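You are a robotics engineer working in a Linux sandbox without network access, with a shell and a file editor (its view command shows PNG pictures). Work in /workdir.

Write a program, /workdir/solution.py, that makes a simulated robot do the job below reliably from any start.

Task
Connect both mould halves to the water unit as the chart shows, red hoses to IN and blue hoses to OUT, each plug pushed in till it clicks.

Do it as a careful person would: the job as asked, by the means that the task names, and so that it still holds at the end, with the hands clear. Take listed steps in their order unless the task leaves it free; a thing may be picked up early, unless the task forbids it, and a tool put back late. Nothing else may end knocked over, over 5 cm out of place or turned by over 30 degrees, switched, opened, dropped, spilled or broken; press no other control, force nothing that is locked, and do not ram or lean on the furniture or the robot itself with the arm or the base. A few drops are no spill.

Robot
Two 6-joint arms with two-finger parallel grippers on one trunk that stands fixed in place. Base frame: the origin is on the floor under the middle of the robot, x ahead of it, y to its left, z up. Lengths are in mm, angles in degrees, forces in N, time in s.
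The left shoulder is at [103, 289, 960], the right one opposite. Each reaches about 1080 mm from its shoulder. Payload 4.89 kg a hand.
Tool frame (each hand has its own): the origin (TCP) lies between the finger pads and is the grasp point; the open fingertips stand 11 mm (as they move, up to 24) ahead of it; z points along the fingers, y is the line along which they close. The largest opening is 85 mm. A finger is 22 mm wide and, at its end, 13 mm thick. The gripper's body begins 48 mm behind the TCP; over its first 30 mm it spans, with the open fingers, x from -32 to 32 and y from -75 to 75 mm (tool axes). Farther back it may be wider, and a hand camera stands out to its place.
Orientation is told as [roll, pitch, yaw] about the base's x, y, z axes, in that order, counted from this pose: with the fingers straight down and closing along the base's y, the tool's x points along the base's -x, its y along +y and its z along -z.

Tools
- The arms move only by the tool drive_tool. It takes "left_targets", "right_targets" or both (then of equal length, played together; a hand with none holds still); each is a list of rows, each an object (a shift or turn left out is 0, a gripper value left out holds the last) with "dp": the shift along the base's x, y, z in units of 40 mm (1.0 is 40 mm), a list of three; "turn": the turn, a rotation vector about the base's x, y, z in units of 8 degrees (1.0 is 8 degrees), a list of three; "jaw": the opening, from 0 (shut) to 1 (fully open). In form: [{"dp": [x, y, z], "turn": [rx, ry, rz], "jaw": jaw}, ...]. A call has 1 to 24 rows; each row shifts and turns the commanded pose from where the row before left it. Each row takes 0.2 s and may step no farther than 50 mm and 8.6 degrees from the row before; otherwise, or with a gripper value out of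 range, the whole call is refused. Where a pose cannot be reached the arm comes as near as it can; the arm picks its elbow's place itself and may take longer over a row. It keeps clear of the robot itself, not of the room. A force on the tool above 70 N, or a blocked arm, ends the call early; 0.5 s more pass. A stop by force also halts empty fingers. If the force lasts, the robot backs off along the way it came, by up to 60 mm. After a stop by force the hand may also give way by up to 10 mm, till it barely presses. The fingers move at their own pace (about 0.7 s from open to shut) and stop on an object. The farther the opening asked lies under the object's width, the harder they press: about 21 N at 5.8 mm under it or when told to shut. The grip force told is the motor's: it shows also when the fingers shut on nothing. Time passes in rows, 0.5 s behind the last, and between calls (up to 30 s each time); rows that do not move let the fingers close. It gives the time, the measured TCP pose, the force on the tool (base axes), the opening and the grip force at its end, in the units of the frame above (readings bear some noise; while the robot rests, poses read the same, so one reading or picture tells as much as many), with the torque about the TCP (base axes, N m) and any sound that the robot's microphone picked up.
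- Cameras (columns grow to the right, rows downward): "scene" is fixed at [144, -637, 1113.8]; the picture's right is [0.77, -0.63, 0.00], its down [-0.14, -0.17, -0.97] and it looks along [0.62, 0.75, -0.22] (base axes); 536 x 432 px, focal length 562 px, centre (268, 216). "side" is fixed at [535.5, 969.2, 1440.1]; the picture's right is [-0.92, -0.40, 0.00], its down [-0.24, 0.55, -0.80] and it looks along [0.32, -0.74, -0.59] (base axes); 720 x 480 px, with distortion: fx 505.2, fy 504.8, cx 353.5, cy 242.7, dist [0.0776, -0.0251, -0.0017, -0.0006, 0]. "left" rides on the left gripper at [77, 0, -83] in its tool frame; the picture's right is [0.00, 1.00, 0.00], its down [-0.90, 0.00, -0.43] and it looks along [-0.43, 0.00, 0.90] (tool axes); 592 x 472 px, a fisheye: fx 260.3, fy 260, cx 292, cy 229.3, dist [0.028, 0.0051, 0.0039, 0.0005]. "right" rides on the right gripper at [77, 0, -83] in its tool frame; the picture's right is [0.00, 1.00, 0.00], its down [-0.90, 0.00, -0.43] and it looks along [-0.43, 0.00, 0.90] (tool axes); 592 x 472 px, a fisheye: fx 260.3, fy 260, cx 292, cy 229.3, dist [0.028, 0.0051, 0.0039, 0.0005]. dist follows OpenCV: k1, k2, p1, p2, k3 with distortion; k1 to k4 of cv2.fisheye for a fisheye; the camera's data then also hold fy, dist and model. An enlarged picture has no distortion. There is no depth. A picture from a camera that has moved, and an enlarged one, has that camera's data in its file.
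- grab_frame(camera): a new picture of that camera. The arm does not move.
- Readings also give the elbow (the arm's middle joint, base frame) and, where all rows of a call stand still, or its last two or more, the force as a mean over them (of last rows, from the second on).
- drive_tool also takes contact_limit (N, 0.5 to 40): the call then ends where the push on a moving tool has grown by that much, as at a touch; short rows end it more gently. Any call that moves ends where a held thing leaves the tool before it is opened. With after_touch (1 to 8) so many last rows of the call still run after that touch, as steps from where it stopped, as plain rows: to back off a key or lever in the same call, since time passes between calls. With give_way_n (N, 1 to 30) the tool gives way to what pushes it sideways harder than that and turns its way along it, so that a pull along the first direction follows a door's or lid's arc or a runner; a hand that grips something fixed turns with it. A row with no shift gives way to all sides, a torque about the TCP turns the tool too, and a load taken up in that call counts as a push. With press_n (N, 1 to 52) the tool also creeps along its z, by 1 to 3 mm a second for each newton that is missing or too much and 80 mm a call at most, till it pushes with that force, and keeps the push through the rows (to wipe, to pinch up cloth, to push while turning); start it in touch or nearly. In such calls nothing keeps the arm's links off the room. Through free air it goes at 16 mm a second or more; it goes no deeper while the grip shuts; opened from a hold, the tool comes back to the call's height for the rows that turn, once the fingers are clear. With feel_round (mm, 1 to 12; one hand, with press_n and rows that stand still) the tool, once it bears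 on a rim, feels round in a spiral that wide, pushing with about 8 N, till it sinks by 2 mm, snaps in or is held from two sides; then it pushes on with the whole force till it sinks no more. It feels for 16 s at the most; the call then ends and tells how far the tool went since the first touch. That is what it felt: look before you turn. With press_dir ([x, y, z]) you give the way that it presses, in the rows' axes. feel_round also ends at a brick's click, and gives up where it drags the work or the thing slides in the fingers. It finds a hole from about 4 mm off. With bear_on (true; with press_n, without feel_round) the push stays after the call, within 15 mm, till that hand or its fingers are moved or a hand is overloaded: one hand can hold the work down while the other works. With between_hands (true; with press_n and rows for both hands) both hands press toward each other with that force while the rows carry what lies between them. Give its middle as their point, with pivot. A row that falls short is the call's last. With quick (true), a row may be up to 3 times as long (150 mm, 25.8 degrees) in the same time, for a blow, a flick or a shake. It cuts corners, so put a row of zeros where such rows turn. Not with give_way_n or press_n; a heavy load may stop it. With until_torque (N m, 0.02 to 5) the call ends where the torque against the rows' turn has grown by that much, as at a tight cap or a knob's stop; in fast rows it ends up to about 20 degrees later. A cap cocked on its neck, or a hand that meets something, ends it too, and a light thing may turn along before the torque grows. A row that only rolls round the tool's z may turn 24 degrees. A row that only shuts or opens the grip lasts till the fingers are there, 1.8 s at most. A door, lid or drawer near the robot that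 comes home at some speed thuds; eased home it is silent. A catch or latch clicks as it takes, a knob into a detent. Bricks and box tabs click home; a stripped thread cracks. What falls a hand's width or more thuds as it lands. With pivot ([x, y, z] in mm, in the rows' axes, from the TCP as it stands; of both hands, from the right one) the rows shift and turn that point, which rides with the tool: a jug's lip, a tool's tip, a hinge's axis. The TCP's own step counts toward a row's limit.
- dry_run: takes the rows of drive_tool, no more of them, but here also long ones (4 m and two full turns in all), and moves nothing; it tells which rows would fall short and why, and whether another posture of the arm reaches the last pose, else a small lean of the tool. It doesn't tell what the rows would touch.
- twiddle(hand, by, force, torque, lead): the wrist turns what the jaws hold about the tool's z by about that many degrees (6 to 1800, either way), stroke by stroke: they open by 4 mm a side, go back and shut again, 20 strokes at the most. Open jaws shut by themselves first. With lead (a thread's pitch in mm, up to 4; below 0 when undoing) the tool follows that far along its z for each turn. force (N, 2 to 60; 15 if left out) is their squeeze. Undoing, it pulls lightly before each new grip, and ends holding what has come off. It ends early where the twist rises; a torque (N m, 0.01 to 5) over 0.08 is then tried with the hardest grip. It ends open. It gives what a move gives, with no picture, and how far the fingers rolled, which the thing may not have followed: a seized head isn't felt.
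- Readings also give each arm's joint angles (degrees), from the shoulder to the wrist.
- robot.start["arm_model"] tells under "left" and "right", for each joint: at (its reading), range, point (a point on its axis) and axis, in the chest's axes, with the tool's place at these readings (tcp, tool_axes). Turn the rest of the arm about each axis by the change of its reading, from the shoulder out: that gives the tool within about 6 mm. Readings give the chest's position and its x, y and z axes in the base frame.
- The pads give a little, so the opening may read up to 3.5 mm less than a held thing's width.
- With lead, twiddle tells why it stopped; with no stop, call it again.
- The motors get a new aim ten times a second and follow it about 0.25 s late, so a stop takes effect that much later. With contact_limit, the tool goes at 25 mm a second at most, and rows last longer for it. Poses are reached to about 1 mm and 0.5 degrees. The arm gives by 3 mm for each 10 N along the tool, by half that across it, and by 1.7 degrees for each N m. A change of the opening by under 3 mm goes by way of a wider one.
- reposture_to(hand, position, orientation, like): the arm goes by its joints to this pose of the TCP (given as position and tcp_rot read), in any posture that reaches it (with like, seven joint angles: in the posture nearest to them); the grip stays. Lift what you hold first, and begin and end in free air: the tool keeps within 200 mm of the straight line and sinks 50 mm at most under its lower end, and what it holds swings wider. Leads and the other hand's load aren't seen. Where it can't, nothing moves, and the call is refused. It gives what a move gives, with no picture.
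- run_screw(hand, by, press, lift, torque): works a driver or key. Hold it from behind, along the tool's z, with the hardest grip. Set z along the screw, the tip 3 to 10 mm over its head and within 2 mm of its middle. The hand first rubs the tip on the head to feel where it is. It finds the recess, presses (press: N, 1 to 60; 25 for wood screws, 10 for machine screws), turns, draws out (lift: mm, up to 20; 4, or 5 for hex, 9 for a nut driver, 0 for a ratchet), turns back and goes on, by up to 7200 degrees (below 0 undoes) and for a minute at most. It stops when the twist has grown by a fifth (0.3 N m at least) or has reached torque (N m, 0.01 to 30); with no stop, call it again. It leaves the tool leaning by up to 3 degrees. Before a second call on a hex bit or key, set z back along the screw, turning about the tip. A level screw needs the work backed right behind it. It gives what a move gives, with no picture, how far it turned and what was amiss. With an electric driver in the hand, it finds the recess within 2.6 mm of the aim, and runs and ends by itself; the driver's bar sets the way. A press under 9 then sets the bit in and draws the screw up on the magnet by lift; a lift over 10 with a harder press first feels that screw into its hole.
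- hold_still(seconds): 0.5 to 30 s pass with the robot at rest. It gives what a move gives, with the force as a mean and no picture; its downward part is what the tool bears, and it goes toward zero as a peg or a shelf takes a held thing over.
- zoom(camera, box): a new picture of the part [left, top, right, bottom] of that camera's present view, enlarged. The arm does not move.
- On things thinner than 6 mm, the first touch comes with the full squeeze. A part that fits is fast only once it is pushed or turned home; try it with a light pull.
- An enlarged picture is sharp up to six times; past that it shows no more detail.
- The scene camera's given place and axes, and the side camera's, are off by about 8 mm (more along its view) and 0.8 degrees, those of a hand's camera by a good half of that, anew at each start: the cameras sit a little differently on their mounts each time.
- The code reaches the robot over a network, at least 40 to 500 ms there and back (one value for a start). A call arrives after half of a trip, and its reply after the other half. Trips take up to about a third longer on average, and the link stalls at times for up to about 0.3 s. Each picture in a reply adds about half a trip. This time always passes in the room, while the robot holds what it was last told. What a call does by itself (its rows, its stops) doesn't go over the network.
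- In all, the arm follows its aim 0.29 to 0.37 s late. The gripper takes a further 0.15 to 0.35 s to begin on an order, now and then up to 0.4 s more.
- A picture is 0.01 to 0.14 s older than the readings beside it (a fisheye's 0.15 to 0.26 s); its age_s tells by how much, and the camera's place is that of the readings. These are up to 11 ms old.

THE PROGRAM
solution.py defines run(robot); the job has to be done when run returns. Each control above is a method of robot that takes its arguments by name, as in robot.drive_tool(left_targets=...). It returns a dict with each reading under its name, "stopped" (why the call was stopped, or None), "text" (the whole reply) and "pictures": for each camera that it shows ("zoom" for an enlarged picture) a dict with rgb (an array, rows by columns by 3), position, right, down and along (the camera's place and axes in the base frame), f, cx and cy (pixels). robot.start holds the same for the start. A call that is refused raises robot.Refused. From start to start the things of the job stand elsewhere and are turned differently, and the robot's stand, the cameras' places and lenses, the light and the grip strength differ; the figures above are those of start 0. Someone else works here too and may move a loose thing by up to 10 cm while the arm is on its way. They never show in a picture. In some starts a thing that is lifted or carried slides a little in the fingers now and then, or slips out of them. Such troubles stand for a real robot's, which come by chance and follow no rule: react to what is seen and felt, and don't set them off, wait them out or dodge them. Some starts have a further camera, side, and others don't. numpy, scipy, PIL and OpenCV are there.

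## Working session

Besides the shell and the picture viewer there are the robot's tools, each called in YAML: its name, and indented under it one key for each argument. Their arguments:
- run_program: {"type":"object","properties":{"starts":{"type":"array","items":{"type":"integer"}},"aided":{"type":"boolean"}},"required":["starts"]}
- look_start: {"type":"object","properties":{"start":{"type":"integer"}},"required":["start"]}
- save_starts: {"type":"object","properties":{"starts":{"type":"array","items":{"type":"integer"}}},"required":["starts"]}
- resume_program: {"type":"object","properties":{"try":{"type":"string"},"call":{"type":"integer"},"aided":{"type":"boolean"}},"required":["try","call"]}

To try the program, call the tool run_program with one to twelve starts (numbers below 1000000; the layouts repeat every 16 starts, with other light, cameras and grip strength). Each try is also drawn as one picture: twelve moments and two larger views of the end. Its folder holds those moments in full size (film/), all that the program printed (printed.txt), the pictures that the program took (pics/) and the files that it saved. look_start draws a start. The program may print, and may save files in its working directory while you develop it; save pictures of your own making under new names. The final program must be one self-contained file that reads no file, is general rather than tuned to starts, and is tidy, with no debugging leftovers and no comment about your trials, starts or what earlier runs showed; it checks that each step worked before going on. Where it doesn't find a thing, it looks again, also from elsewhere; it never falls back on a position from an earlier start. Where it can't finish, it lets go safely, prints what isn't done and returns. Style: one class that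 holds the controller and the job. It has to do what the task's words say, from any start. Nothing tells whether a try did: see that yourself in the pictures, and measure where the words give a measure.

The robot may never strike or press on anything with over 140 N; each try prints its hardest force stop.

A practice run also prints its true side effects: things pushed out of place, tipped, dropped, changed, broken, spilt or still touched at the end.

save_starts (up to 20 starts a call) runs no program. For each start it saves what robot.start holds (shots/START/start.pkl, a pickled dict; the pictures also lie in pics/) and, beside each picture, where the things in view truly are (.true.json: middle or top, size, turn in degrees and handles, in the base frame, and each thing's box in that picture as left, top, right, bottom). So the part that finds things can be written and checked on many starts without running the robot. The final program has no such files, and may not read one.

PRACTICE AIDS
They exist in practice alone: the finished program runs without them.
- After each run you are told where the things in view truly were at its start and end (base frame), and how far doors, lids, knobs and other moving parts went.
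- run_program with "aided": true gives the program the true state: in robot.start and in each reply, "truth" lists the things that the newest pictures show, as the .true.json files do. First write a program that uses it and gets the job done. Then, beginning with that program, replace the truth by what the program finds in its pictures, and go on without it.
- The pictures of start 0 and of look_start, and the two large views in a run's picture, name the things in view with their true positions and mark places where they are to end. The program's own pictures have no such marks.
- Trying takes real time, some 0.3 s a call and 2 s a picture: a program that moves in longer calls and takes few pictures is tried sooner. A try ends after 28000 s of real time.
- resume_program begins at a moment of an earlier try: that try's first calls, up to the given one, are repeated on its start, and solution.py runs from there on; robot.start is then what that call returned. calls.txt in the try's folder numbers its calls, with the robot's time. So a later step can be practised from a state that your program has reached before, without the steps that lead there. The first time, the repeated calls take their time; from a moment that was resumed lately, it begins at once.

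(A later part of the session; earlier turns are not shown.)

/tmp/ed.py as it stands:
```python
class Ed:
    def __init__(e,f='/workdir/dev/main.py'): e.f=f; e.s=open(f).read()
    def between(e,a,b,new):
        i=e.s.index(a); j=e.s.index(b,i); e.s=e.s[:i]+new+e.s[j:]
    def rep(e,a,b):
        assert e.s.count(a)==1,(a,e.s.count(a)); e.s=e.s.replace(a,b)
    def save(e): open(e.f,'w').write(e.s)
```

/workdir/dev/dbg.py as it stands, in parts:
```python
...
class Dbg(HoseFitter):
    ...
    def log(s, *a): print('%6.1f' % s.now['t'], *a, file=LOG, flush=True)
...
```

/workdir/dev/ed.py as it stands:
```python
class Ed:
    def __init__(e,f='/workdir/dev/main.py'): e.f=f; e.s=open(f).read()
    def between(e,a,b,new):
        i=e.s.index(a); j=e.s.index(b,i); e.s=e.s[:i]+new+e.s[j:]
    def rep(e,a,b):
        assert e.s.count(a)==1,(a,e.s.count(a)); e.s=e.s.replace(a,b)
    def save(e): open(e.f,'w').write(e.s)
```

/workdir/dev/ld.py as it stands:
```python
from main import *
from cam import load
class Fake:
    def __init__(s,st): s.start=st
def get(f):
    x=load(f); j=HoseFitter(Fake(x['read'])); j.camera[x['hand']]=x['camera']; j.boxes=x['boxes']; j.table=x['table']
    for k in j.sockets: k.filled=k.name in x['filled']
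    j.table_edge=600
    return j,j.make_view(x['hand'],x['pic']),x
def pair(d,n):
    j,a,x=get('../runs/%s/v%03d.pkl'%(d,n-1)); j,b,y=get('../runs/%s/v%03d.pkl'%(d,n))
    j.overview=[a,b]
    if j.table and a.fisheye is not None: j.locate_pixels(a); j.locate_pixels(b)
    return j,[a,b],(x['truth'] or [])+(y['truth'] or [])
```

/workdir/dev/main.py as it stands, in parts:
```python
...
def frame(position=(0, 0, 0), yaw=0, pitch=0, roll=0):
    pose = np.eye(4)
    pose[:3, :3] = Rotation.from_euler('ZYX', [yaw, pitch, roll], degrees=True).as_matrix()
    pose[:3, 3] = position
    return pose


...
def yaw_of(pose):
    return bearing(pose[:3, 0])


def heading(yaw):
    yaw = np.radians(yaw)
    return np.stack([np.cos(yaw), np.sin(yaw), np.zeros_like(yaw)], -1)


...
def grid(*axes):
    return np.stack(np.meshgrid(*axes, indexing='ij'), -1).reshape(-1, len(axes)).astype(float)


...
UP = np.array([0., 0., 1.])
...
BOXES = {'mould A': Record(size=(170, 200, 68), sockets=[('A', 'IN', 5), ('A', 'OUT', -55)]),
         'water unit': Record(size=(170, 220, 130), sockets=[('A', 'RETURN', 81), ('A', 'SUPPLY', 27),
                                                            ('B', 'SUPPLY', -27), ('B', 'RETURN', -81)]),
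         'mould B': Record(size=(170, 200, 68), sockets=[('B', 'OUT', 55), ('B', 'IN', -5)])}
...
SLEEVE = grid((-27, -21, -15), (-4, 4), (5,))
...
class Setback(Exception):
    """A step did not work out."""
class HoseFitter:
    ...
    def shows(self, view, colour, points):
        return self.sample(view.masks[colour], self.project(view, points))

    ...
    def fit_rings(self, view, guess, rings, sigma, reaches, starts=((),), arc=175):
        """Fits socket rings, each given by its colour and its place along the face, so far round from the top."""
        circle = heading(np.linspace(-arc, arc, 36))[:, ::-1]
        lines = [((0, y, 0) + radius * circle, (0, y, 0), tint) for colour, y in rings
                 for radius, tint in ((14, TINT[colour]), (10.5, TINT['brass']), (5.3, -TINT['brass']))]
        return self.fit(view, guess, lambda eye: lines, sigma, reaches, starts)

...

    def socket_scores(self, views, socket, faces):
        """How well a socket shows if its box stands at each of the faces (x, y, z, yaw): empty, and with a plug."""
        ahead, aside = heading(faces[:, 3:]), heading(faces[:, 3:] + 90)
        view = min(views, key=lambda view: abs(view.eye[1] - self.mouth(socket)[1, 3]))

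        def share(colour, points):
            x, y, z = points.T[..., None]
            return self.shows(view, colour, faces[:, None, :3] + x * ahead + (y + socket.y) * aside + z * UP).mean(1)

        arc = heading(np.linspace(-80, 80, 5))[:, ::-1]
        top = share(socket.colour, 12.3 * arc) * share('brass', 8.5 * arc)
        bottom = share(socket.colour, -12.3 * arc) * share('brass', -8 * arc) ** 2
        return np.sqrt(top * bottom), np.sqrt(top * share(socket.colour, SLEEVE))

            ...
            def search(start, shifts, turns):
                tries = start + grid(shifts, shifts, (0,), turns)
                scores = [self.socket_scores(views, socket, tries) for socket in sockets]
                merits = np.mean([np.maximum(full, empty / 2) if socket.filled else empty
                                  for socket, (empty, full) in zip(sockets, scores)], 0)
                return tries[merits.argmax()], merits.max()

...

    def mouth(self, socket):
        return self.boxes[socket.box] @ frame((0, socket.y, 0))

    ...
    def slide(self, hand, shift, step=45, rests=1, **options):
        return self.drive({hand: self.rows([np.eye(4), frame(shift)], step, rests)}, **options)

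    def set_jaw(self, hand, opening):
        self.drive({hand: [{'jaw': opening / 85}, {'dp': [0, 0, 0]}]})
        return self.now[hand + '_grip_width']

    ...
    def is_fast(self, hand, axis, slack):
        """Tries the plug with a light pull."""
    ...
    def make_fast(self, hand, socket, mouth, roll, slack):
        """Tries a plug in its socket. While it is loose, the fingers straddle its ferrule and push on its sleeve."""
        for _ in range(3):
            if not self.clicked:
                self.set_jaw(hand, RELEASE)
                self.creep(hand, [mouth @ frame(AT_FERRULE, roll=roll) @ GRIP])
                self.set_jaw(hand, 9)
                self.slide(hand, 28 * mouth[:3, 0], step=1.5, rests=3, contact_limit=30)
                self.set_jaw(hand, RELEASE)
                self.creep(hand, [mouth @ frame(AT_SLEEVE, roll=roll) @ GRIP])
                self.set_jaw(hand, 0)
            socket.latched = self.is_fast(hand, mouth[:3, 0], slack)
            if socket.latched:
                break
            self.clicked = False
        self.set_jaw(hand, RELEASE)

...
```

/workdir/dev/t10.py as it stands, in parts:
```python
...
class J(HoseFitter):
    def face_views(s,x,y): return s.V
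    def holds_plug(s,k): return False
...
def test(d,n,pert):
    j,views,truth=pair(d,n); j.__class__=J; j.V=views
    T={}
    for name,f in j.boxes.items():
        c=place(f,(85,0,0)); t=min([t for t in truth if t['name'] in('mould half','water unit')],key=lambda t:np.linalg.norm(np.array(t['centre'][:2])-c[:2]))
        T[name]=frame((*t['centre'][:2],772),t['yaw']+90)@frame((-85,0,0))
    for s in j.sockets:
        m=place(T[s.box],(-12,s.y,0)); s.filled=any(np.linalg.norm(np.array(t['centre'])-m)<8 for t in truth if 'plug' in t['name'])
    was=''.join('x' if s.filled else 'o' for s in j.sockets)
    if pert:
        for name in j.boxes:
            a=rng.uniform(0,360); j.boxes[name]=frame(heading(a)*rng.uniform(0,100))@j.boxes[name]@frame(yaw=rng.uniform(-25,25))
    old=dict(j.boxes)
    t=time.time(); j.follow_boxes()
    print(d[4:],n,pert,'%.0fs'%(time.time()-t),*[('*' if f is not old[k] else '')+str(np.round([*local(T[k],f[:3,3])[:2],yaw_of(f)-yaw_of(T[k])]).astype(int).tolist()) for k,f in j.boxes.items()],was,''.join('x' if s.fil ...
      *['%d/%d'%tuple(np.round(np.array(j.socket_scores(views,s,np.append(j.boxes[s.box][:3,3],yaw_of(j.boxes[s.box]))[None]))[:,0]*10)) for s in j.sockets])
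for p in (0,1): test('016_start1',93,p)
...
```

```bash
cd /workdir; for s in 33 45 42; do echo == $s; python3 - <<E
import re
L=open('runs/018_start$s/log.txt').read().splitlines()
for i,l in enumerate(L):
    if re.search(r'drv . \d+ 30 |SETB|follow|SECURE|fast False|pop',l): print(re.sub(r'stopped in (row \d+).*?(heard.*)?$',r'\1 \2',re.sub(r' +',' ',l))[:150])
E
done; awk '$1>=740 && $1<=800' runs/018_start33/log.txt | grep -E 'held|ring|enter' | cut -c1-170
```

```text
== 33
 55.7 drv l 22 30 [813.9, 220.0, 785.0] [-0.2, -24.2, 0.0] F [-3.5, -0.4, 1.5] w 10.3 11.6 row 16 heard: snap
 128.1 SECURE OUT A
 150.5 drv l 22 30 [774.5, 331.0, 786.8] [0.2, -24.3, -4.6] F [-4.2, -0.4, 0.9] w 10.9 6.3 row 14 heard: snap
 220.4 SECURE RETURN B
 241.8 drv l 22 30 [804.1, 57.5, 783.4] [-0.1, -24.6, -0.5] F [-1.0, -1.0, 2.3] w 9.6 2.2 row 11 
 310.0 drv r 22 30 [841.6, -33.3, 784.6] [26.9, -21.4, -18.5] F [-4.2, 0.1, -0.1] w 11.3 6.0 row 16 heard: snap
 472.2 SECURE IN B
 491.6 drv r 22 30 [830.6, -85.5, 783.3] [-0.4, -23.5, -8.0] F [-2.9, -1.5, 2.5] w 11.8 8.6 row 14 
 504.4 fast False clicked False
 514.9 drv r 22 30 [850.6, -91.0, 785.0] [-0.2, -25.1, -8.0] F [0.4, -0.9, 0.1] w 9.4 0.1 
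 525.6 fast False clicked False
 536.1 drv r 22 30 [851.3, -88.1, 785.9] [-0.3, -25.1, -7.5] F [0.1, -0.6, 0.2] w 10.0 0.0 
 544.5 fast False clicked False
 558.7 follow 41 {'water unit': [864.9, 139.1, 773.6, -3.2]} .XX.XXX.
 611.3 SECURE IN B
 629.8 drv r 22 30 [825.4, -83.6, 784.1] [-0.3, -24.0, -8.0] F [-3.9, 0.2, 1.5] w 8.8 0.7 row 11 
 722.5 SETBACK Setback('the plug did not go in')
 745.3 follow 59 {} .XX.XXXX
== 45
 58.7 drv l 22 30 [828.1, 221.2, 784.1] [5.5, -23.7, -2.7] F [-4.8, -0.2, 2.7] w 11.8 13.1 row 16 heard: snap
 132.0 SECURE OUT A
 155.1 drv l 22 30 [807.9, 307.2, 780.1] [0.0, -24.1, 9.3] F [-2.4, -1.8, 0.7] w 11.2 12.4 row 17 heard: snap
 200.3 SETBACK Setback('the hand met something or lost the plug')
 214.3 follow 22 {} .XX.....
 273.8 drv l 22 30 [821.0, 58.6, 780.4] [0.3, -23.7, -0.4] F [0.3, 1.3, 2.5] w 11.6 11.5 row 11 
 284.7 fast False clicked False
 293.1 drv l 22 30 [823.4, 56.6, 783.9] [-0.2, -24.9, -0.5] F [-0.2, 0.8, 1.4] w 13.1 1.7 row 9 
 304.4 fast False clicked False
 315.2 drv l 22 30 [844.0, 58.5, 784.0] [0.2, -25.0, -0.2] F [0.6, 0.6, 0.3] w 9.6 0.1 
 323.8 fast False clicked False
 338.9 follow 30 {} .XX.....
 449.7 SECURE OUT B
 471.0 drv r 22 30 [869.4, -33.7, 784.1] [27.3, -22.0, -18.0] F [-2.8, 2.1, 2.7] w 11.1 7.8 row 17 heard: snap
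 598.7 SECURE SUPPLY B
 619.2 drv l 22 30 [818.3, 111.9, 780.6] [-0.1, -24.2, -0.1] F [-4.0, 1.0, 1.6] w 8.5 0.7 row 10 
== 42
 52.5 drv l 22 30 [813.3, 321.4, 786.3] [0.1, -24.5, -0.4] F [-3.8, -2.1, 0.8] w 10.8 4.7 row 16 heard: snap
 126.4 SECURE OUT A
 147.9 drv l 22 30 [816.9, 422.1, 784.7] [0.1, -24.1, 4.7] F [-3.2, 0.8, 1.5] w 11.1 5.9 row 16 
 158.7 fast False clicked False
 168.4 drv l 22 30 [834.5, 423.0, 785.3] [0.0, -24.8, 5.1] F [-0.7, -1.2, -0.4] w 9.5 0.1 
 177.7 fast False clicked False
 187.8 drv l 22 30 [834.6, 421.0, 786.7] [-0.3, -25.3, 5.4] F [-0.2, 0.1, 0.3] w 9.9 0.1 
 196.9 fast False clicked False
 211.3 follow 19 {} ..X.....
 268.0 SECURE OUT A
 287.8 drv l 22 30 [811.8, 417.6, 785.9] [0.1, -23.9, 5.4] F [-4.8, 2.9, -1.1] w 8.8 1.8 row 12 
 356.0 drv l 22 30 [812.7, 159.7, 782.5] [0.1, -24.7, -0.3] F [-0.9, -0.5, -0.1] w 10.8 11.7 row 14 heard: snap
 479.3 SECURE SUPPLY B
 499.1 drv l 22 30 [808.9, 211.6, 782.7] [0.2, -24.0, 0.0] F [-2.4, 1.1, 0.8] w 11.6 7.2 row 13 
 513.3 fast False clicked False
 523.1 drv l 22 30 [829.6, 212.4, 786.6] [-0.2, -25.0, 0.1] F [-1.3, 0.1, 0.3] w 9.4 0.1 
 530.9 fast False clicked False
 540.7 drv l 22 30 [830.5, 214.1, 784.0] [-0.3, -25.0, 0.1] F [0.5, -0.7, 0.0] w 9.9 0.1 
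 549.9 fast False clicked False
 564.0 follow 44 {} .XX..XX.
 612.4 SECURE SUPPLY B
 631.6 drv l 22 30 [804.7, 211.6, 785.0] [0.6, -23.9, -0.1] F [-4.6, 0.0, 0.7] w 9.2 0.2 row 11 
 771.5  held v061 q 0.94 d [-3.0, -0.1, 1.1, 0.0, -0.8] at [813.1, 168.7, 773.0, -3.1, -0.9] err [0.1, 0.7, 2.0, -0.1, -0.9] tilt 90
 771.5  ring q 0.93 d [-0.3, 0.6, -0.1] at [866.1, 166.6, 773.5, -3.2] tip [-25.0, -0.8, -0.0]
 775.9  enter depth 3.6
 777.7  held v062 q 0.97 d [-0.3, 0.0, 0.2, -0.0, 0.3] at [816.7, 169.1, 774.7, -3.1, 0.6] err [0.7, 0.1, 1.7, -0.1, 0.6] tilt 89
 777.7  ring q 0.94 d [-0.3, 0.6, -0.5] at [866.1, 166.6, 773.1, -3.2] tip [-21.5, -0.3, 1.3]
 782.4  enter depth 0.4
 784.0  held v063 q 0.95 d [-0.0, 0.0, 0.0, 0.0, -0.0] at [816.7, 169.9, 773.7, -3.5, 0.0] err [-1.3, -0.2, 1.7, 0.5, 0.0] tilt 90
 784.0  ring q 0.93 d [-1.4, -0.2, -0.2] at [865.0, 166.0, 773.4, -3.2] tip [-20.5, 1.0, 0.3]
 788.2  enter depth 3.9
 790.1  held v064 q 0.94 d [0.1, -0.0, -0.1, 0.0, -0.1] at [812.8, 168.3, 772.6, -3.0, -0.4] err [-1.2, 0.2, 1.6, -0.0, -0.4] tilt 90
 790.1  ring q 0.92 d [-0.2, 0.3, -0.5] at [866.2, 166.4, 773.1, -3.2] tip [-25.4, -1.0, -0.4]
 792.9  enter depth -2.8
 794.5  held v065 q 0.92 d [-0.1, 0.0, 0.1, -0.0, 0.1] at [815.7, 169.8, 771.3, -3.1, -0.0] err [-1.4, 0.8, 1.3, -0.1, -0.0] tilt 90
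 794.5  ring q 0.91 d [-1.3, 0.5, -0.7] at [865.1, 166.7, 773.0, -3.2] tip [-21.5, 0.5, -1.6]
 799.1  enter depth 4.1
```

```bash
cd /workdir/dev; python3 - <<'E'
from ed import Ed
e=Ed()
e.between("    def socket_scores(","    def mouth(self",'''    def socket_scores(self, view, socket, faces):
        """How well a socket shows if its box stands at each of the faces (x, y, z, yaw): empty, and with a plug."""
        ahead, aside = heading(faces[:, 3:]), heading(faces[:, 3:] + 90)

        def share(colour, points):
            x, y, z = points.T[..., None]
            return self.shows(view, colour, faces[:, None, :3] + x * ahead + (y + socket.y) * aside + z * UP).mean(1)

        arc = heading(np.linspace(-80, 80, 5))[:, ::-1]
        top = share(socket.colour, 12.3 * arc) * share('brass', 8.5 * arc)
        bottom = share(socket.colour, -12.3 * arc) * share('brass', -8 * arc) ** 2
        return np.sqrt(top * bottom), np.sqrt(top * share(socket.colour, SLEEVE))

    def follow_box(self, name, views):
        """Finds a box anew if it has moved, and notes the sockets that have lost their plugs."""
        face, sockets = self.boxes[name], [socket for socket in self.sockets if socket.box == name]
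        view = min(views, key=lambda view: abs(view.eye[1] - face[1, 3]))

        def search(start, shifts, turns):
            tries = start + grid(shifts, shifts, (0,), turns)
            scores = [self.socket_scores(view, socket, tries) for socket in sockets]
            merits = np.mean([np.maximum(full, empty / 2) if socket.filled else empty
                              for socket, (empty, full) in zip(sockets, scores)], 0)
            return tries[merits.argmax()], merits.max()

        old = np.append(face[:3, 3], yaw_of(face))
        best, merit = search(old, np.arange(-5, 6), np.arange(-2, 3))
        if merit < 0.65:
            rough, _ = search(old, np.arange(-108, 109, 3), np.arange(-32, 33, 4))
            moved, moved_merit = search(rough, np.arange(-3, 4), np.arange(-3, 4))
            if moved_merit > max(merit + 0.1, 0.4):
                best, rings = moved, [(socket.colour, socket.y) for socket in sockets]
                self.boxes[name], _ = self.fit_rings(view, frame(best[:3], best[3]), rings, (3, 3, 1, 3), (2, 1.5, 1),
                                                     arc=100)
        for socket in sockets:
            empty, full = self.socket_scores(view, socket, best[None])
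            if empty > 0.6 * full + 0.1 and not self.holds_plug(socket):
                socket.filled = socket.latched = False

    def follow_boxes(self):
        views = self.face_views(*self.boxes['water unit'][:2, 3] - (160, 30))
        for name in BOXES:
            self.follow_box(name, views)
        self.boxes_in_doubt = False

''')
e.rep("""                self.set_jaw(hand, 0)
            socket.latched = self.is_fast(hand, mouth[:3, 0], slack)
            if socket.latched:
                break
            self.clicked = False
""","""                if self.set_jaw(hand, 0) < 9:
                    raise Setback('the plug has dropped out')
            socket.latched = self.is_fast(hand, mouth[:3, 0], slack)
            if socket.latched:
                break
            self.clicked = False
            self.slide(hand, 16 * mouth[:3, 0], step=1.5, rests=3, contact_limit=28)
""")
e.save()
E
sed -i 's/j.socket_scores(views,s,/j.socket_scores(min(views,key=lambda v:abs(v.eye[1]-j.boxes[s.box][1,3])),s,/' t10.py; python3 t10.py 017_start33 017_start45 017_start42 018_start33 | cut -c1-150
```

```text
start1 93 0 3s [-1, -2, 0] *[1, -1, 1] [-2, 0, 0] oxxoooxo oxxoooxo 9/6 1/8 0/4 2/3 2/2 1/0 0/4 7/4
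start1 93 1 5s *[-2, -1, 0] *[1, 0, 0] *[-2, 1, 0] oxxoooxo oxxoooxo 10/6 1/9 0/8 10/5 10/5 8/1 0/7 9/4
start33 49 0 0s [1, -1, 1] [-1, -2, 0] [-2, 0, -1] oxxoxxxx oxxoxxxx 8/4 0/8 0/5 1/1 1/5 0/0 0/5 3/10
start33 49 1 5s *[2, -1, 1] *[-2, -1, -1] *[-1, 1, 2] oxxoxxxx oxxoxxxx 10/6 1/9 0/5 2/2 1/5 0/0 0/6 4/8
start33 73 0 2s [1, -1, 1] [4, -3, -1] [-7, -1, 1] oxxoxxxx oxxoxxxx 9/5 1/7 0/0 0/0 1/3 0/2 0/2 1/4
start33 73 1 5s *[2, 0, 0] *[2, 1, 1] *[0, 1, 3] oxxoxxxx oxxoxxxx 10/6 2/9 1/8 10/4 5/10 1/0 0/6 5/8
start33 160 0 2s [1, -1, 1] *[2, -1, 0] [-2, 1, 1] xxxxoxxx xxxxoxxx 2/8 0/7 0/0 1/2 0/1 0/0 0/6 4/9
start33 160 1 5s *[2, -1, 1] *[0, -1, -1] *[0, 1, 2] xxxxoxxx xxxxoxxx 3/10 2/9 1/0 3/9 9/4 1/6 0/6 4/9
start45 38 0 3s [-3, 0, 0] [-1, -2, 1] [-3, -2, 0] oxxooxxo oxxooxxo 8/4 0/8 2/0 8/0 7/4 0/7 0/4 7/3
start45 38 1 6s *[-1, 0, -1] *[0, 0, 0] *[-2, -2, 2] oxxooxxo oxxooxxo 9/6 0/8 1/0 3/0 3/2 1/4 0/6 8/4
start45 145 0 3s [-3, 0, 0] [-1, -2, 1] [-2, -3, 1] xxxxoxxo xxxxoxxo 2/10 0/8 1/1 2/6 4/6 0/7 0/5 7/4
start45 145 1 6s *[-1, 0, 0] *[1, -1, 0] *[-2, -4, 2] xxxxoxxo xxxxoxxo 2/10 0/8 0/0 1/3 2/2 0/4 0/6 7/4
start45 253 0 0s [3, 0, -2] [-1, -2, 1] [-2, -3, 1] xxxxxxxx xxxxxxxx 3/8 0/6 1/0 2/6 2/7 1/7 0/6 1/9
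start45 253 1 6s *[-1, 0, 0] *[2, -3, 0] *[-1, -3, 2] xxxxxxxx xxxxxxxx 2/10 0/8 2/2 3/9 4/9 1/7 0/6 2/10
start42 48 0 0s [-2, -1, 0] [-1, 0, 0] [-4, 0, -1] oxxoxxxo oxxoxxxo 9/5 0/6 1/7 6/3 2/7 1/0 2/6 7/5
start42 48 1 5s *[1, 0, -1] *[2, 0, 0] *[-3, 1, -1] oxxoxxxo oxxoxxxo 10/6 0/8 1/8 10/5 4/9 1/0 2/7 9/6
start42 117 0 3s [-2, -1, 0] [-1, 0, 0] [-9, 2, 1] xxxxoxxo xxxxoxxo 2/10 0/6 0/0 1/5 2/4 0/4 0/4 3/3
start42 117 1 4s *[-1, 0, -1] *[1, 0, 0] *[-3, 1, -1] xxxxoxxo xxxxoxxo 2/10 0/8 1/8 3/9 8/8 2/2 2/7 9/5
start42 163 0 0s [3, 0, -3] [-1, 0, 0] [-4, 1, 1] xxxxoxoo xxxxoxoo 1/5 0/5 0/1 0/5 1/2 0/4 2/2 3/4
start42 163 1 5s *[0, 1, -1] *[1, 1, 0] *[-2, 3, -1] xxxxoxoo xxxxoxoo 2/10 0/8 0/1 1/6 2/3 0/5 7/4 9/6
start33 41 0 2s [1, -1, 1] *[4, 0, 1] [-2, 0, -1] oxxoxxxo oxxoxxxo 8/4 1/9 2/8 10/4 4/9 2/2 0/4 7/4
start33 41 1 5s *[4, 0, 1] *[-1, -1, 0] *[-2, 1, 1] oxxoxxxo oxxoxxxo 10/6 2/9 0/4 0/1 1/4 0/0 0/6 9/4
start33 59 0 2s [1, -1, 1] [2, -1, -3] [-2, 0, -1] oxxoxxxx oxxoxxxx 4/3 0/8 0/2 8/4 2/7 0/0 0/7 1/10
start33 59 1 4s *[3, -2, 1] *[0, -2, 0] *[-1, 0, 0] oxxoxxxx oxxoxxxx 10/6 1/9 1/8 4/3 1/5 0/0 0/6 2/10
start33 59 0 2s [1, -1, 1] [2, -1, -3] [-2, 0, -1] oxxoxxxx oxxoxxxx 4/3 0/8 0/2 8/4 2/7 0/0 0/7 1/10
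start33 59 1 4s *[3, -2, 1] *[3, -2, 1] *[-1, 0, 0] oxxoxxxx oxxoxxxx 10/6 1/9 2/8 10/5 4/9 1/0 0/6 2/10
```

```bash
cd /workdir; ls; ls dev; wc -l dev/main.py; cat dev/mk.sh
```

```text
dev
pics
runs
shots
solution.py
start0
base.py
cam.py
dbg.py
ed.py
hook.py
ld.py
main.py
main_013.py
main_016.py
mk.sh
mont.py
plan16.py
show.py
t1.pkl
t1.py
t10.py
t2.py
t3.py
t4.py
t5.py
t6.py
t7.py
t8.py
t9.py
v0.py
x1.py
x1v.py
x2.py
x3.py
1073 dev/main.py
#!/bin/bash
cd /workdir; cat dev/main.py dev/dbg.py > solution.py; python3 -m pyflakes dev/main.py 2>/dev/null; python3 -c "import ast;ast.parse(open('solution.py').read())"; wc -l dev/main.py
```

```bash
cd /workdir; sed -n 1,380p dev/main.py
```

```text
"""Connects both mould halves to the water unit with four quick-coupling hoses.

Poses are 4 x 4 matrices in the base frame (mm, degrees). The x axis of a plug's
or a socket's frame points the way the plug goes in.
"""

from types import SimpleNamespace as Record

import cv2
import numpy as np
from scipy.ndimage import gaussian_filter1d
from scipy.optimize import least_squares
from scipy.spatial import cKDTree
from scipy.spatial.transform import Rotation


def frame(position=(0, 0, 0), yaw=0, pitch=0, roll=0):
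    pose = np.eye(4)
    pose[:3, :3] = Rotation.from_euler('ZYX', [yaw, pitch, roll], degrees=True).as_matrix()
    pose[:3, 3] = position
    return pose


def place(pose, points):
    return np.asarray(points) @ pose[:3, :3].T + pose[:3, 3]


def local(pose, points):
    return (np.asarray(points) - pose[:3, 3]) @ pose[:3, :3]


def bearing(vectors):
    return np.degrees(np.arctan2(vectors[..., 1], vectors[..., 0]))


def yaw_of(pose):
    return bearing(pose[:3, 0])


def heading(yaw):
    yaw = np.radians(yaw)
    return np.stack([np.cos(yaw), np.sin(yaw), np.zeros_like(yaw)], -1)


def unit(vectors):
    return vectors / np.maximum(np.linalg.norm(vectors, axis=-1, keepdims=True), 1e-9)


def ramp(value, low, high):
    return np.clip((value - low) / (high - low), 0, 1)


def grid(*axes):
    return np.stack(np.meshgrid(*axes, indexing='ij'), -1).reshape(-1, len(axes)).astype(float)


def block(*ranges):
    """Points that fill a block."""
    return grid(*(np.linspace(low, high, int((high - low) / 8) + 2) for low, high in ranges))


def hand_shape(opening):
    """Points of the gripper in the tool frame."""
    half = np.vstack([FINGER + (0, opening / 2, 0), HALF_BODY])
    return np.vstack([half, half * (1, -1, 1)])


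UP = np.array([0., 0., 1.])
FINGERS_DOWN = np.diag([-1., 1., -1., 1.])
HANDS = {'left': 1, 'right': -1}

# The robot: hand camera and gripper in the tool frame.
CAMERA = np.array([76.6, 0., -83.5])
CAMERA_AXES = np.array([[0., 1., 0.], [-0.9028, 0., -0.4302], [-0.4302, 0., 0.9028]])
FINGER = np.vstack([block((-11, 11), (0, 6.5), (-14, 23.5)), block((-11, 11), (6.5, 13), (-14, 17.5)),
                    block((-13.5, 13.5), (6, 35), (-33, -15))])
HALF_BODY = np.vstack([block((-13.5, 13.5), (58, 76), (-96, -35)), block((-32, 32), (0, 42), (-150, -48)),
                       block((-54, -30), (0, 14), (-123, -80)), block((63, 98), (0, 14), (-117, -81))])
WRIST = np.array([0., 0., -242.])
SHOULDER = np.array([60., 420.])
REACH = 895
STIFFNESS = 3

# The equipment, with its sockets from left to right as the chart joins them.
BOXES = {'mould A': Record(size=(170, 200, 68), sockets=[('A', 'IN', 5), ('A', 'OUT', -55)]),
         'water unit': Record(size=(170, 220, 130), sockets=[('A', 'RETURN', 81), ('A', 'SUPPLY', 27),
                                                            ('B', 'SUPPLY', -27), ('B', 'RETURN', -81)]),
         'mould B': Record(size=(170, 200, 68), sockets=[('B', 'OUT', 55), ('B', 'IN', -5)])}
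COLOUR = {'RETURN': 'blue', 'SUPPLY': 'red', 'OUT': 'blue', 'IN': 'red'}
SOCKET_HEIGHT = 32
PLUG_RADIUS = 9
TIP = 28
SEATED = 12
STEP = 8
HEIGHTS = np.arange(6, 40, 3)
SLEEVE = grid((-27, -21, -15), (-4, 4), (5,))
PLUG_LINE = grid(STEP * np.arange(-3, 4), (0,), (0,))

# Ways to hold: the leans (turn, pitch, roll) that the hand may take, and the opening that it shuts to.
TURNS = (0, 9, -9, 18, -18, 27, -27, 35, -35)
TO_CONNECT = Record(radius=PLUG_RADIUS, middle=-6, leans=grid(TURNS, (-25,), (0,)), shut=0)
BY_THE_PLUG = Record(radius=PLUG_RADIUS, middle=-6, leans=grid(TURNS, (-25, 0), (0, 12, -12)), shut=0)
BY_THE_HOSE = Record(radius=3.6, middle=0, leans=grid(TURNS[:3], (0,), (0,)), shut=5)
GRIP = frame((-14, 0, 17.6), pitch=-25) @ FINGERS_DOWN
AT_SLEEVE = (-SEATED - 4, 0, -3)
AT_FERRULE = (-SEATED - 35, 0, -5)
RELEASE = 28
STANDOFF = 22
CARRY_HEIGHT = 62
SAFE_HEIGHT = 185

TINT = {'red': np.array([1., -1., 0.]), 'blue': np.array([-1., 0., 1.]),
        'brass': np.array([0., 1., -1.]), 'dark': np.full(3, -1 / 3)}


class Setback(Exception):
    """A step did not work out."""


class HoseFitter:
    def __init__(self, robot):
        self.robot = robot
        self.now = robot.start
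        self.camera = dict.fromkeys(HANDS, CAMERA)
        self.sockets = [Record(name=f'{port} {side}', side=side, port=port, colour=COLOUR[port], box=name, y=y,
                               filled=False, latched=False, tries=0, balked_at=None)
                        for name, box in BOXES.items() for side, port, y in box.sockets]
        self.boxes = {}
        self.boxes_in_doubt = False
        self.overview = []
        self.table = None
        self.table_edge = None
        self.used_holds = []
        self.clicked = False

    # Pictures

    def make_view(self, hand, picture):
        """A white-balanced picture with its colour masks, its camera and the hand's pose."""
        axes = np.array([picture['right'], picture['down'], picture['along']], float)
        tool = np.eye(4)
        tool[:3, :3] = axes.T @ CAMERA_AXES
        tool[:3, 3] = picture['position'] - tool[:3, :3] @ CAMERA
        rgb = picture['rgb'].astype(np.float32) + 4
        grey = rgb[::4, ::4].reshape(-1, 3)
        grey = grey[grey.min(1) >= min(0.55, np.median(grey.min(1) / grey.max(1))) * grey.max(1)]
        rgb /= np.median(grey[grey[:, 1] >= np.median(grey[:, 1])], 0)
        soft = np.log(cv2.GaussianBlur(rgb, (0, 0), 0.7))
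        warm, cold = soft[..., 0] - soft[..., 1], soft[..., 2] - soft[..., 1]
        lit = ramp(soft.max(2), -2.0, -1.6)
        masks = {'red': lit * ramp(warm + 0.3 * cold, 0.25, 0.55), 'blue': lit * ramp(cold - warm, 0.35, 0.6),
                 'brass': lit * ramp(-cold, 0.15, 0.5) * ramp(warm, 0.8, 0.55)}
        return Record(rgb=rgb, masks=masks, axes=axes, tool=tool, eye=place(tool, self.camera[hand]),
                      focal=np.array([picture['f'], picture.get('fy', picture['f'])]),
                      centre=np.array([picture['cx'], picture['cy']]),
                      fisheye=[*picture['dist'][::-1], 1] if picture.get('model') == 'fisheye' else None,
                      opening=self.now[hand + '_grip_width'])

    def wide_view(self, hand):
        return self.make_view(hand, self.robot.grab_frame(camera=hand)['pictures'][hand])

    def close_view(self, hand, points, margin=8):
        """An enlarged picture of the given points."""
        lens = self.make_view(hand, self.robot.start['pictures'][hand])
        pixels = self.project(lens, place(lens.tool, local(self.pose(hand), points)))
        size = np.array(lens.rgb.shape[1::-1])
        half = np.clip(np.ptp(pixels, axis=0).max() / 2 + margin, size[0] / 12, size[1] / 2 - 1)
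        middle = np.clip((pixels.min(0) + pixels.max(0)) / 2, half, size - half)
        box = [int(value) for value in (*(middle - half), *(middle + half))]
        return self.make_view(hand, self.robot.zoom(camera=hand, box=box)['pictures']['zoom'])

    @staticmethod
    def project(view, points):
        seen = (points - view.eye) @ view.axes.T
        if view.fisheye is None:
            scale = 1 / np.maximum(seen[..., 2], 1e-3)
        else:
            radius = np.maximum(np.hypot(seen[..., 0], seen[..., 1]), 1e-9)
            angle = np.arctan2(radius, seen[..., 2])
            scale = angle * np.polyval(view.fisheye, angle ** 2) / radius
        return view.centre + view.focal * seen[..., :2] * scale[..., None]

    @staticmethod
    def rays(view, pixels):
        flat = (pixels - view.centre) / view.focal
        depth = np.ones(flat.shape[:-1])
        if view.fisheye is not None:
            radius = angle = np.maximum(np.linalg.norm(flat, axis=-1), 1e-9)
            for _ in range(6):
                angle = radius / np.polyval(view.fisheye, angle ** 2)
            depth = radius / np.tan(angle)
        return unit(np.concatenate([flat, depth[..., None]], -1)) @ view.axes

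    def on_level(self, view, pixels, height):
        """Where the pixels' rays meet a level plane that high above the table."""
        rays = self.rays(view, pixels)
        return view.eye + rays * (self.table + height - view.eye[2]) / np.minimum(rays[..., 2:], -1e-3)

    @staticmethod
    def sample(image, pixels):
        flat = pixels.reshape(-1, 2).astype(np.float32)
        padded = np.pad(flat, ((0, 1024 - len(flat) % 1024), (0, 0))).reshape(-1, 1024, 2)
        values = cv2.remap(image, padded, None, cv2.INTER_LINEAR)
        return values.reshape(-1, *image.shape[2:])[:len(flat)].reshape(pixels.shape[:-1] + image.shape[2:])

    def shows(self, view, colour, points):
        return self.sample(view.masks[colour], self.project(view, points))

    def in_sight(self, view, points):
        """Which points lie in the picture and not behind a finger."""
        pixels = self.project(view, points)
        free = np.all((pixels > 3) & (pixels < np.array(view.rgb.shape[1::-1]) - 4), 1)
        eye, points = local(view.tool, view.eye), local(view.tool, points)
        for x in (-11, 0, 11):
            cut = eye + (points - eye) * (x - eye[0]) / np.minimum(points[:, :1] - eye[0], -1e-6)
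            free &= (points[:, 0] > x - 0.5) | (abs(cut[:, 1]) < view.opening / 2 - 0.4) | (cut[:, 2] > 24)
        return free

    # Fitting outlines

    def fit(self, view, guess, outline, sigma, reaches, starts=((),)):
        """Moves a frame until its outline lies on the picture's edges.

        outline(eye) lists lines as (points, a point inside, the tint that drops on the way out).
        sigma tells how well x, y, z, yaw and pitch of the guess are known; those left out stay fixed.
        Gives the best pose from the starts and the share of the outline that it explains.
        """
        sigma = np.array(sigma, float)

        def pose(change):
            return guess @ frame(change[:3], *change[3:])

        def refine(change, reach):
            at = pose(change)
            lines = outline(local(at, view.eye))
            points = np.vstack([line for line, _, _ in lines])
            pixels, normals, offsets, weights, scale = self.find_edges(view, at, lines, reach)
            tolerance = max(0.15 * reach * scale, 0.5)

            def misses(change):
                moved = self.project(view, place(pose(change), points)) - pixels
                return weights * (np.sum(moved * normals, 1) - offsets) / tolerance

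            def residuals(change):
                miss = misses(change)
                return np.append(0.5 * np.sign(miss) * np.sqrt(np.log1p(miss ** 2)), change / sigma)

            change = least_squares(residuals, change, x_scale=sigma, max_nfev=20).x
            seen = self.in_sight(view, place(at, points))
            found = (abs(misses(change)) * tolerance < weights * max(1, 0.4 * scale)) & (weights > 0.25)
            return change, found.sum() / max(seen.sum(), 0.4 * len(points))

        best, best_share = guess, -1
        for start in starts:
            change = np.pad(np.array(start, float), (0, len(sigma) - len(start)))
            for reach in reaches:
                change, share = refine(change, reach)
            if share > best_share:
                best, best_share = pose(change), share
            if share > 0.85:
                break
        return best, best_share

    def find_edges(self, view, pose, lines, reach):
        """The strongest edge of the right tint within reach (mm) of each outline point."""
        pixels, normals, tints = [], [], []
        for line, inside, tint in lines:
            seen = self.project(view, place(pose, line))
            normal = unit(np.gradient(seen, axis=0))[:, ::-1] * [1, -1]
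            outward = np.sum(normal * (seen - self.project(view, place(pose, inside))))
            pixels.append(seen)
            normals.append(normal * np.sign(outward))
            tints.append(np.tile(tint, (len(line), 1)))
        pixels, normals, tints = np.vstack(pixels), np.vstack(normals), np.vstack(tints)
        points = place(pose, np.vstack([line for line, _, _ in lines]))
        scale = view.focal[0] / max(np.mean((points - view.eye) @ view.axes[2]), 50)
        steps = np.arange(-reach * scale - 2, reach * scale + 2.1, 0.5)
        colours = self.sample(view.rgb, pixels[:, None] + steps[:, None] * normals[:, None])
        drop = -2 * gaussian_filter1d(np.einsum('nsc,nc->ns', colours, tints), 2.4, order=1, mode='nearest')
        peak = np.clip(drop.argmax(1), 1, len(steps) - 2)
        before, top, after = (drop[np.arange(len(peak)), peak + i] for i in (-1, 0, 1))
        offsets = steps[peak] + 0.5 * np.clip((before - after) / np.minimum(2 * (before + after) - 4 * top, -1e-9), -1, 1)
        weights = ramp(top, 0.006, 0.03) * (top >= np.maximum(before, after)) * self.in_sight(view, points)
        return pixels, normals, offsets, weights, scale

    def calibrate(self, hand):
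        """Finds where the camera sits on the hand from the outline of the open fingers."""
        view = self.close_view(hand, place(self.pose(hand), grid((-11, 11), (-48, 48), (-22, 12))))
        edge = np.vstack([np.linspace((-11, -22), (-11, 5), 14), [(-10.6, 8.5), (-9.7, 9.9), (-8.3, 10.8)],
                          np.linspace((-6, 11.2), (6, 11.2), 8), [(8.3, 10.8), (9.2, 10.3)]])
        lines = [(np.insert(edge, 1, y, axis=1), (0, y, -5), TINT['dark'])
                 for y in (-view.opening / 2, view.opening / 2)]
        view.opening = np.inf
        tool, share = self.fit(view, view.tool, lambda eye: lines, (8, 8, 8), (10, 6, 3, 1.5, 0.8),
                               [(0, 0, z) for z in (0, -6, 6, -12, 12)])
        if share > 0.6:
            self.camera[hand] = local(tool, view.eye)
        return share > 0.6

    def fit_rings(self, view, guess, rings, sigma, reaches, starts=((),), arc=175):
        """Fits socket rings, each given by its colour and its place along the face, so far round from the top."""
        circle = heading(np.linspace(-arc, arc, 36))[:, ::-1]
        lines = [((0, y, 0) + radius * circle, (0, y, 0), tint) for colour, y in rings
                 for radius, tint in ((14, TINT[colour]), (10.5, TINT['brass']), (5.3, -TINT['brass']))]
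        return self.fit(view, guess, lambda eye: lines, sigma, reaches, starts)

    def fit_plug(self, view, guess, colour, sigma, starts, nose):
        """Fits a plug that is seen from above and behind; its nose counts if asked for."""
        tint, brass = TINT[colour], TINT['brass']

        def outline(eye):
            toward = unit(eye * [0, 1, 1])
            aside = np.cross((1, 0, 0), toward)

            def line(x, radius, angles, inside, tint, count=9):
                x = np.linspace(*np.broadcast_to(x, 2), count)[:, None]
                angles = np.radians(np.linspace(*np.broadcast_to(angles, 2), count))[:, None]
                return x * [1, 0, 0] + radius * (np.cos(angles) * toward + np.sin(angles) * aside), (inside, 0, 0), tint

            lines = [line(3, 8.9, (-65, 65), 0, -brass, 15), line(-18, 5.8, (-85, 85), -20, -tint, 15),
                     line(-28, 3.6, (-80, 80), -29, tint), line(11, 8.8, (-40, 40), 8, brass)]
            for side in (-1, 1):
                lines.append(line(-17.2, 8.85, (90 * side, 130 * side), -17, tint))
                if nose:
                    lines += [line((-15, 2), 8.9, 85 * side, -6, tint), line((22, 26), 4.5, 88 * side, 24, brass, 5)]
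            return lines + [line(27.2, 4.4, (-55, 55), 24, brass)] * nose

        return self.fit(view, guess, outline, sigma, (5, 3, 1.5, 0.8), starts)

    def fit_hose(self, view, guess, colour):
        """Centres a frame on the hose that runs near it; gives it and how much of the hose's colour it covers."""
        shifts = grid(np.arange(-9, 9.1, 0.5), np.arange(-20, 21, 4))
        along, across, _ = grid(np.arange(-14, 15, 4), (-2.5, 0, 2.5), (0,)).T[..., None]
        cores = along * heading(shifts[:, 1:]) + (across + shifts[:, :1, None]) * (0, 1, 0)
        shares = self.shows(view, colour, place(guess, cores)).mean(1)
        aside, turn = np.average(shifts, 0, (shares >= 0.97 * shares.max()) * 1.0)
        return guess @ frame((0, aside, 0), turn), shares.max()

    # Finding the sockets

    def find_rings(self, view):
        """Sockets in a picture: yellow discs with a red or blue rim, placed by their size."""
        count, labels, stats, _ = cv2.connectedComponentsWithStats((view.masks['brass'] > 0.3).astype(np.uint8))
        circle = heading(np.arange(0., 360, 15))[:, :2]
        rings = []
        for label in range(1, count):
            if stats[label, 4] < 30 or stats[label, 2:4].max() > 120:
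                continue
            moments = cv2.moments(cv2.convexHull(cv2.findNonZero((labels == label).astype(np.uint8))))
            if moments['m00'] < 30:
                continue
            middle = np.array([moments['m10'], moments['m01']]) / moments['m00']
            spread = np.array([[moments['mu20'], moments['mu11']], [moments['mu11'], moments['mu02']]])
            values, vectors = np.linalg.eigh(spread / moments['m00'])
            rim = circle @ (vectors * (2 * np.sqrt(values) + 0.5)).T
            for colour in ('red', 'blue'):
                tints = [self.sample(view.rgb, middle + k * rim) @ TINT[colour] for k in (0.7, 1.8, 1.1, 1.2, 1.3)]
                if np.mean(np.max(tints[2:], 0) - np.max(tints[:2], 0) > 0.04) < 0.75:
                    continue
                ray = self.rays(view, middle)
                width = np.ptp(self.rays(view, middle + rim) @ unit(np.cross(ray, UP)))
                guess = frame(view.eye + ray * 21 * ray[0] / np.hypot(*ray[:2]) / width)
                pose, share = self.fit_rings(view, guess, [(colour, 0)], (60, 60, 60, 30), (2, 1.5, 1))
                if share > 0.6:
                    rings.append(Record(colour=colour, centre=pose[:3, 3], view=view))
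        return rings

    def fit_box(self, name, rings, views, height):
        """The frame of a box's face, at the height of its sockets, from the rough places of all eight rings."""
        sockets, rings = zip(*[(socket, ring) for socket, ring in zip(self.sockets, rings) if socket.box == name])
        centres = np.array([ring.centre for ring in rings])
        view = min(views, key=lambda view: np.linalg.norm(view.eye - centres.mean(0)))
        rays = unit(centres - np.array([ring.view.eye for ring in rings]))
        centres = centres + rays * (height - centres[:, 2:]) / rays[:, 2:]
        guess = frame(centres.mean(0), bearing(centres[0] - centres[-1]) - 90)
        guess = guess @ frame((0, -np.mean([socket.y for socket in sockets]), 0))
        ray = local(guess, guess[:3, 3] + unit(rays.mean(0)))
        return self.fit_rings(view, guess, [(socket.colour, socket.y) for socket in sockets],
                              (20, 20, 20, 10), (4, 3, 2, 1), [k * ray for k in (0, 8, -8)])
```

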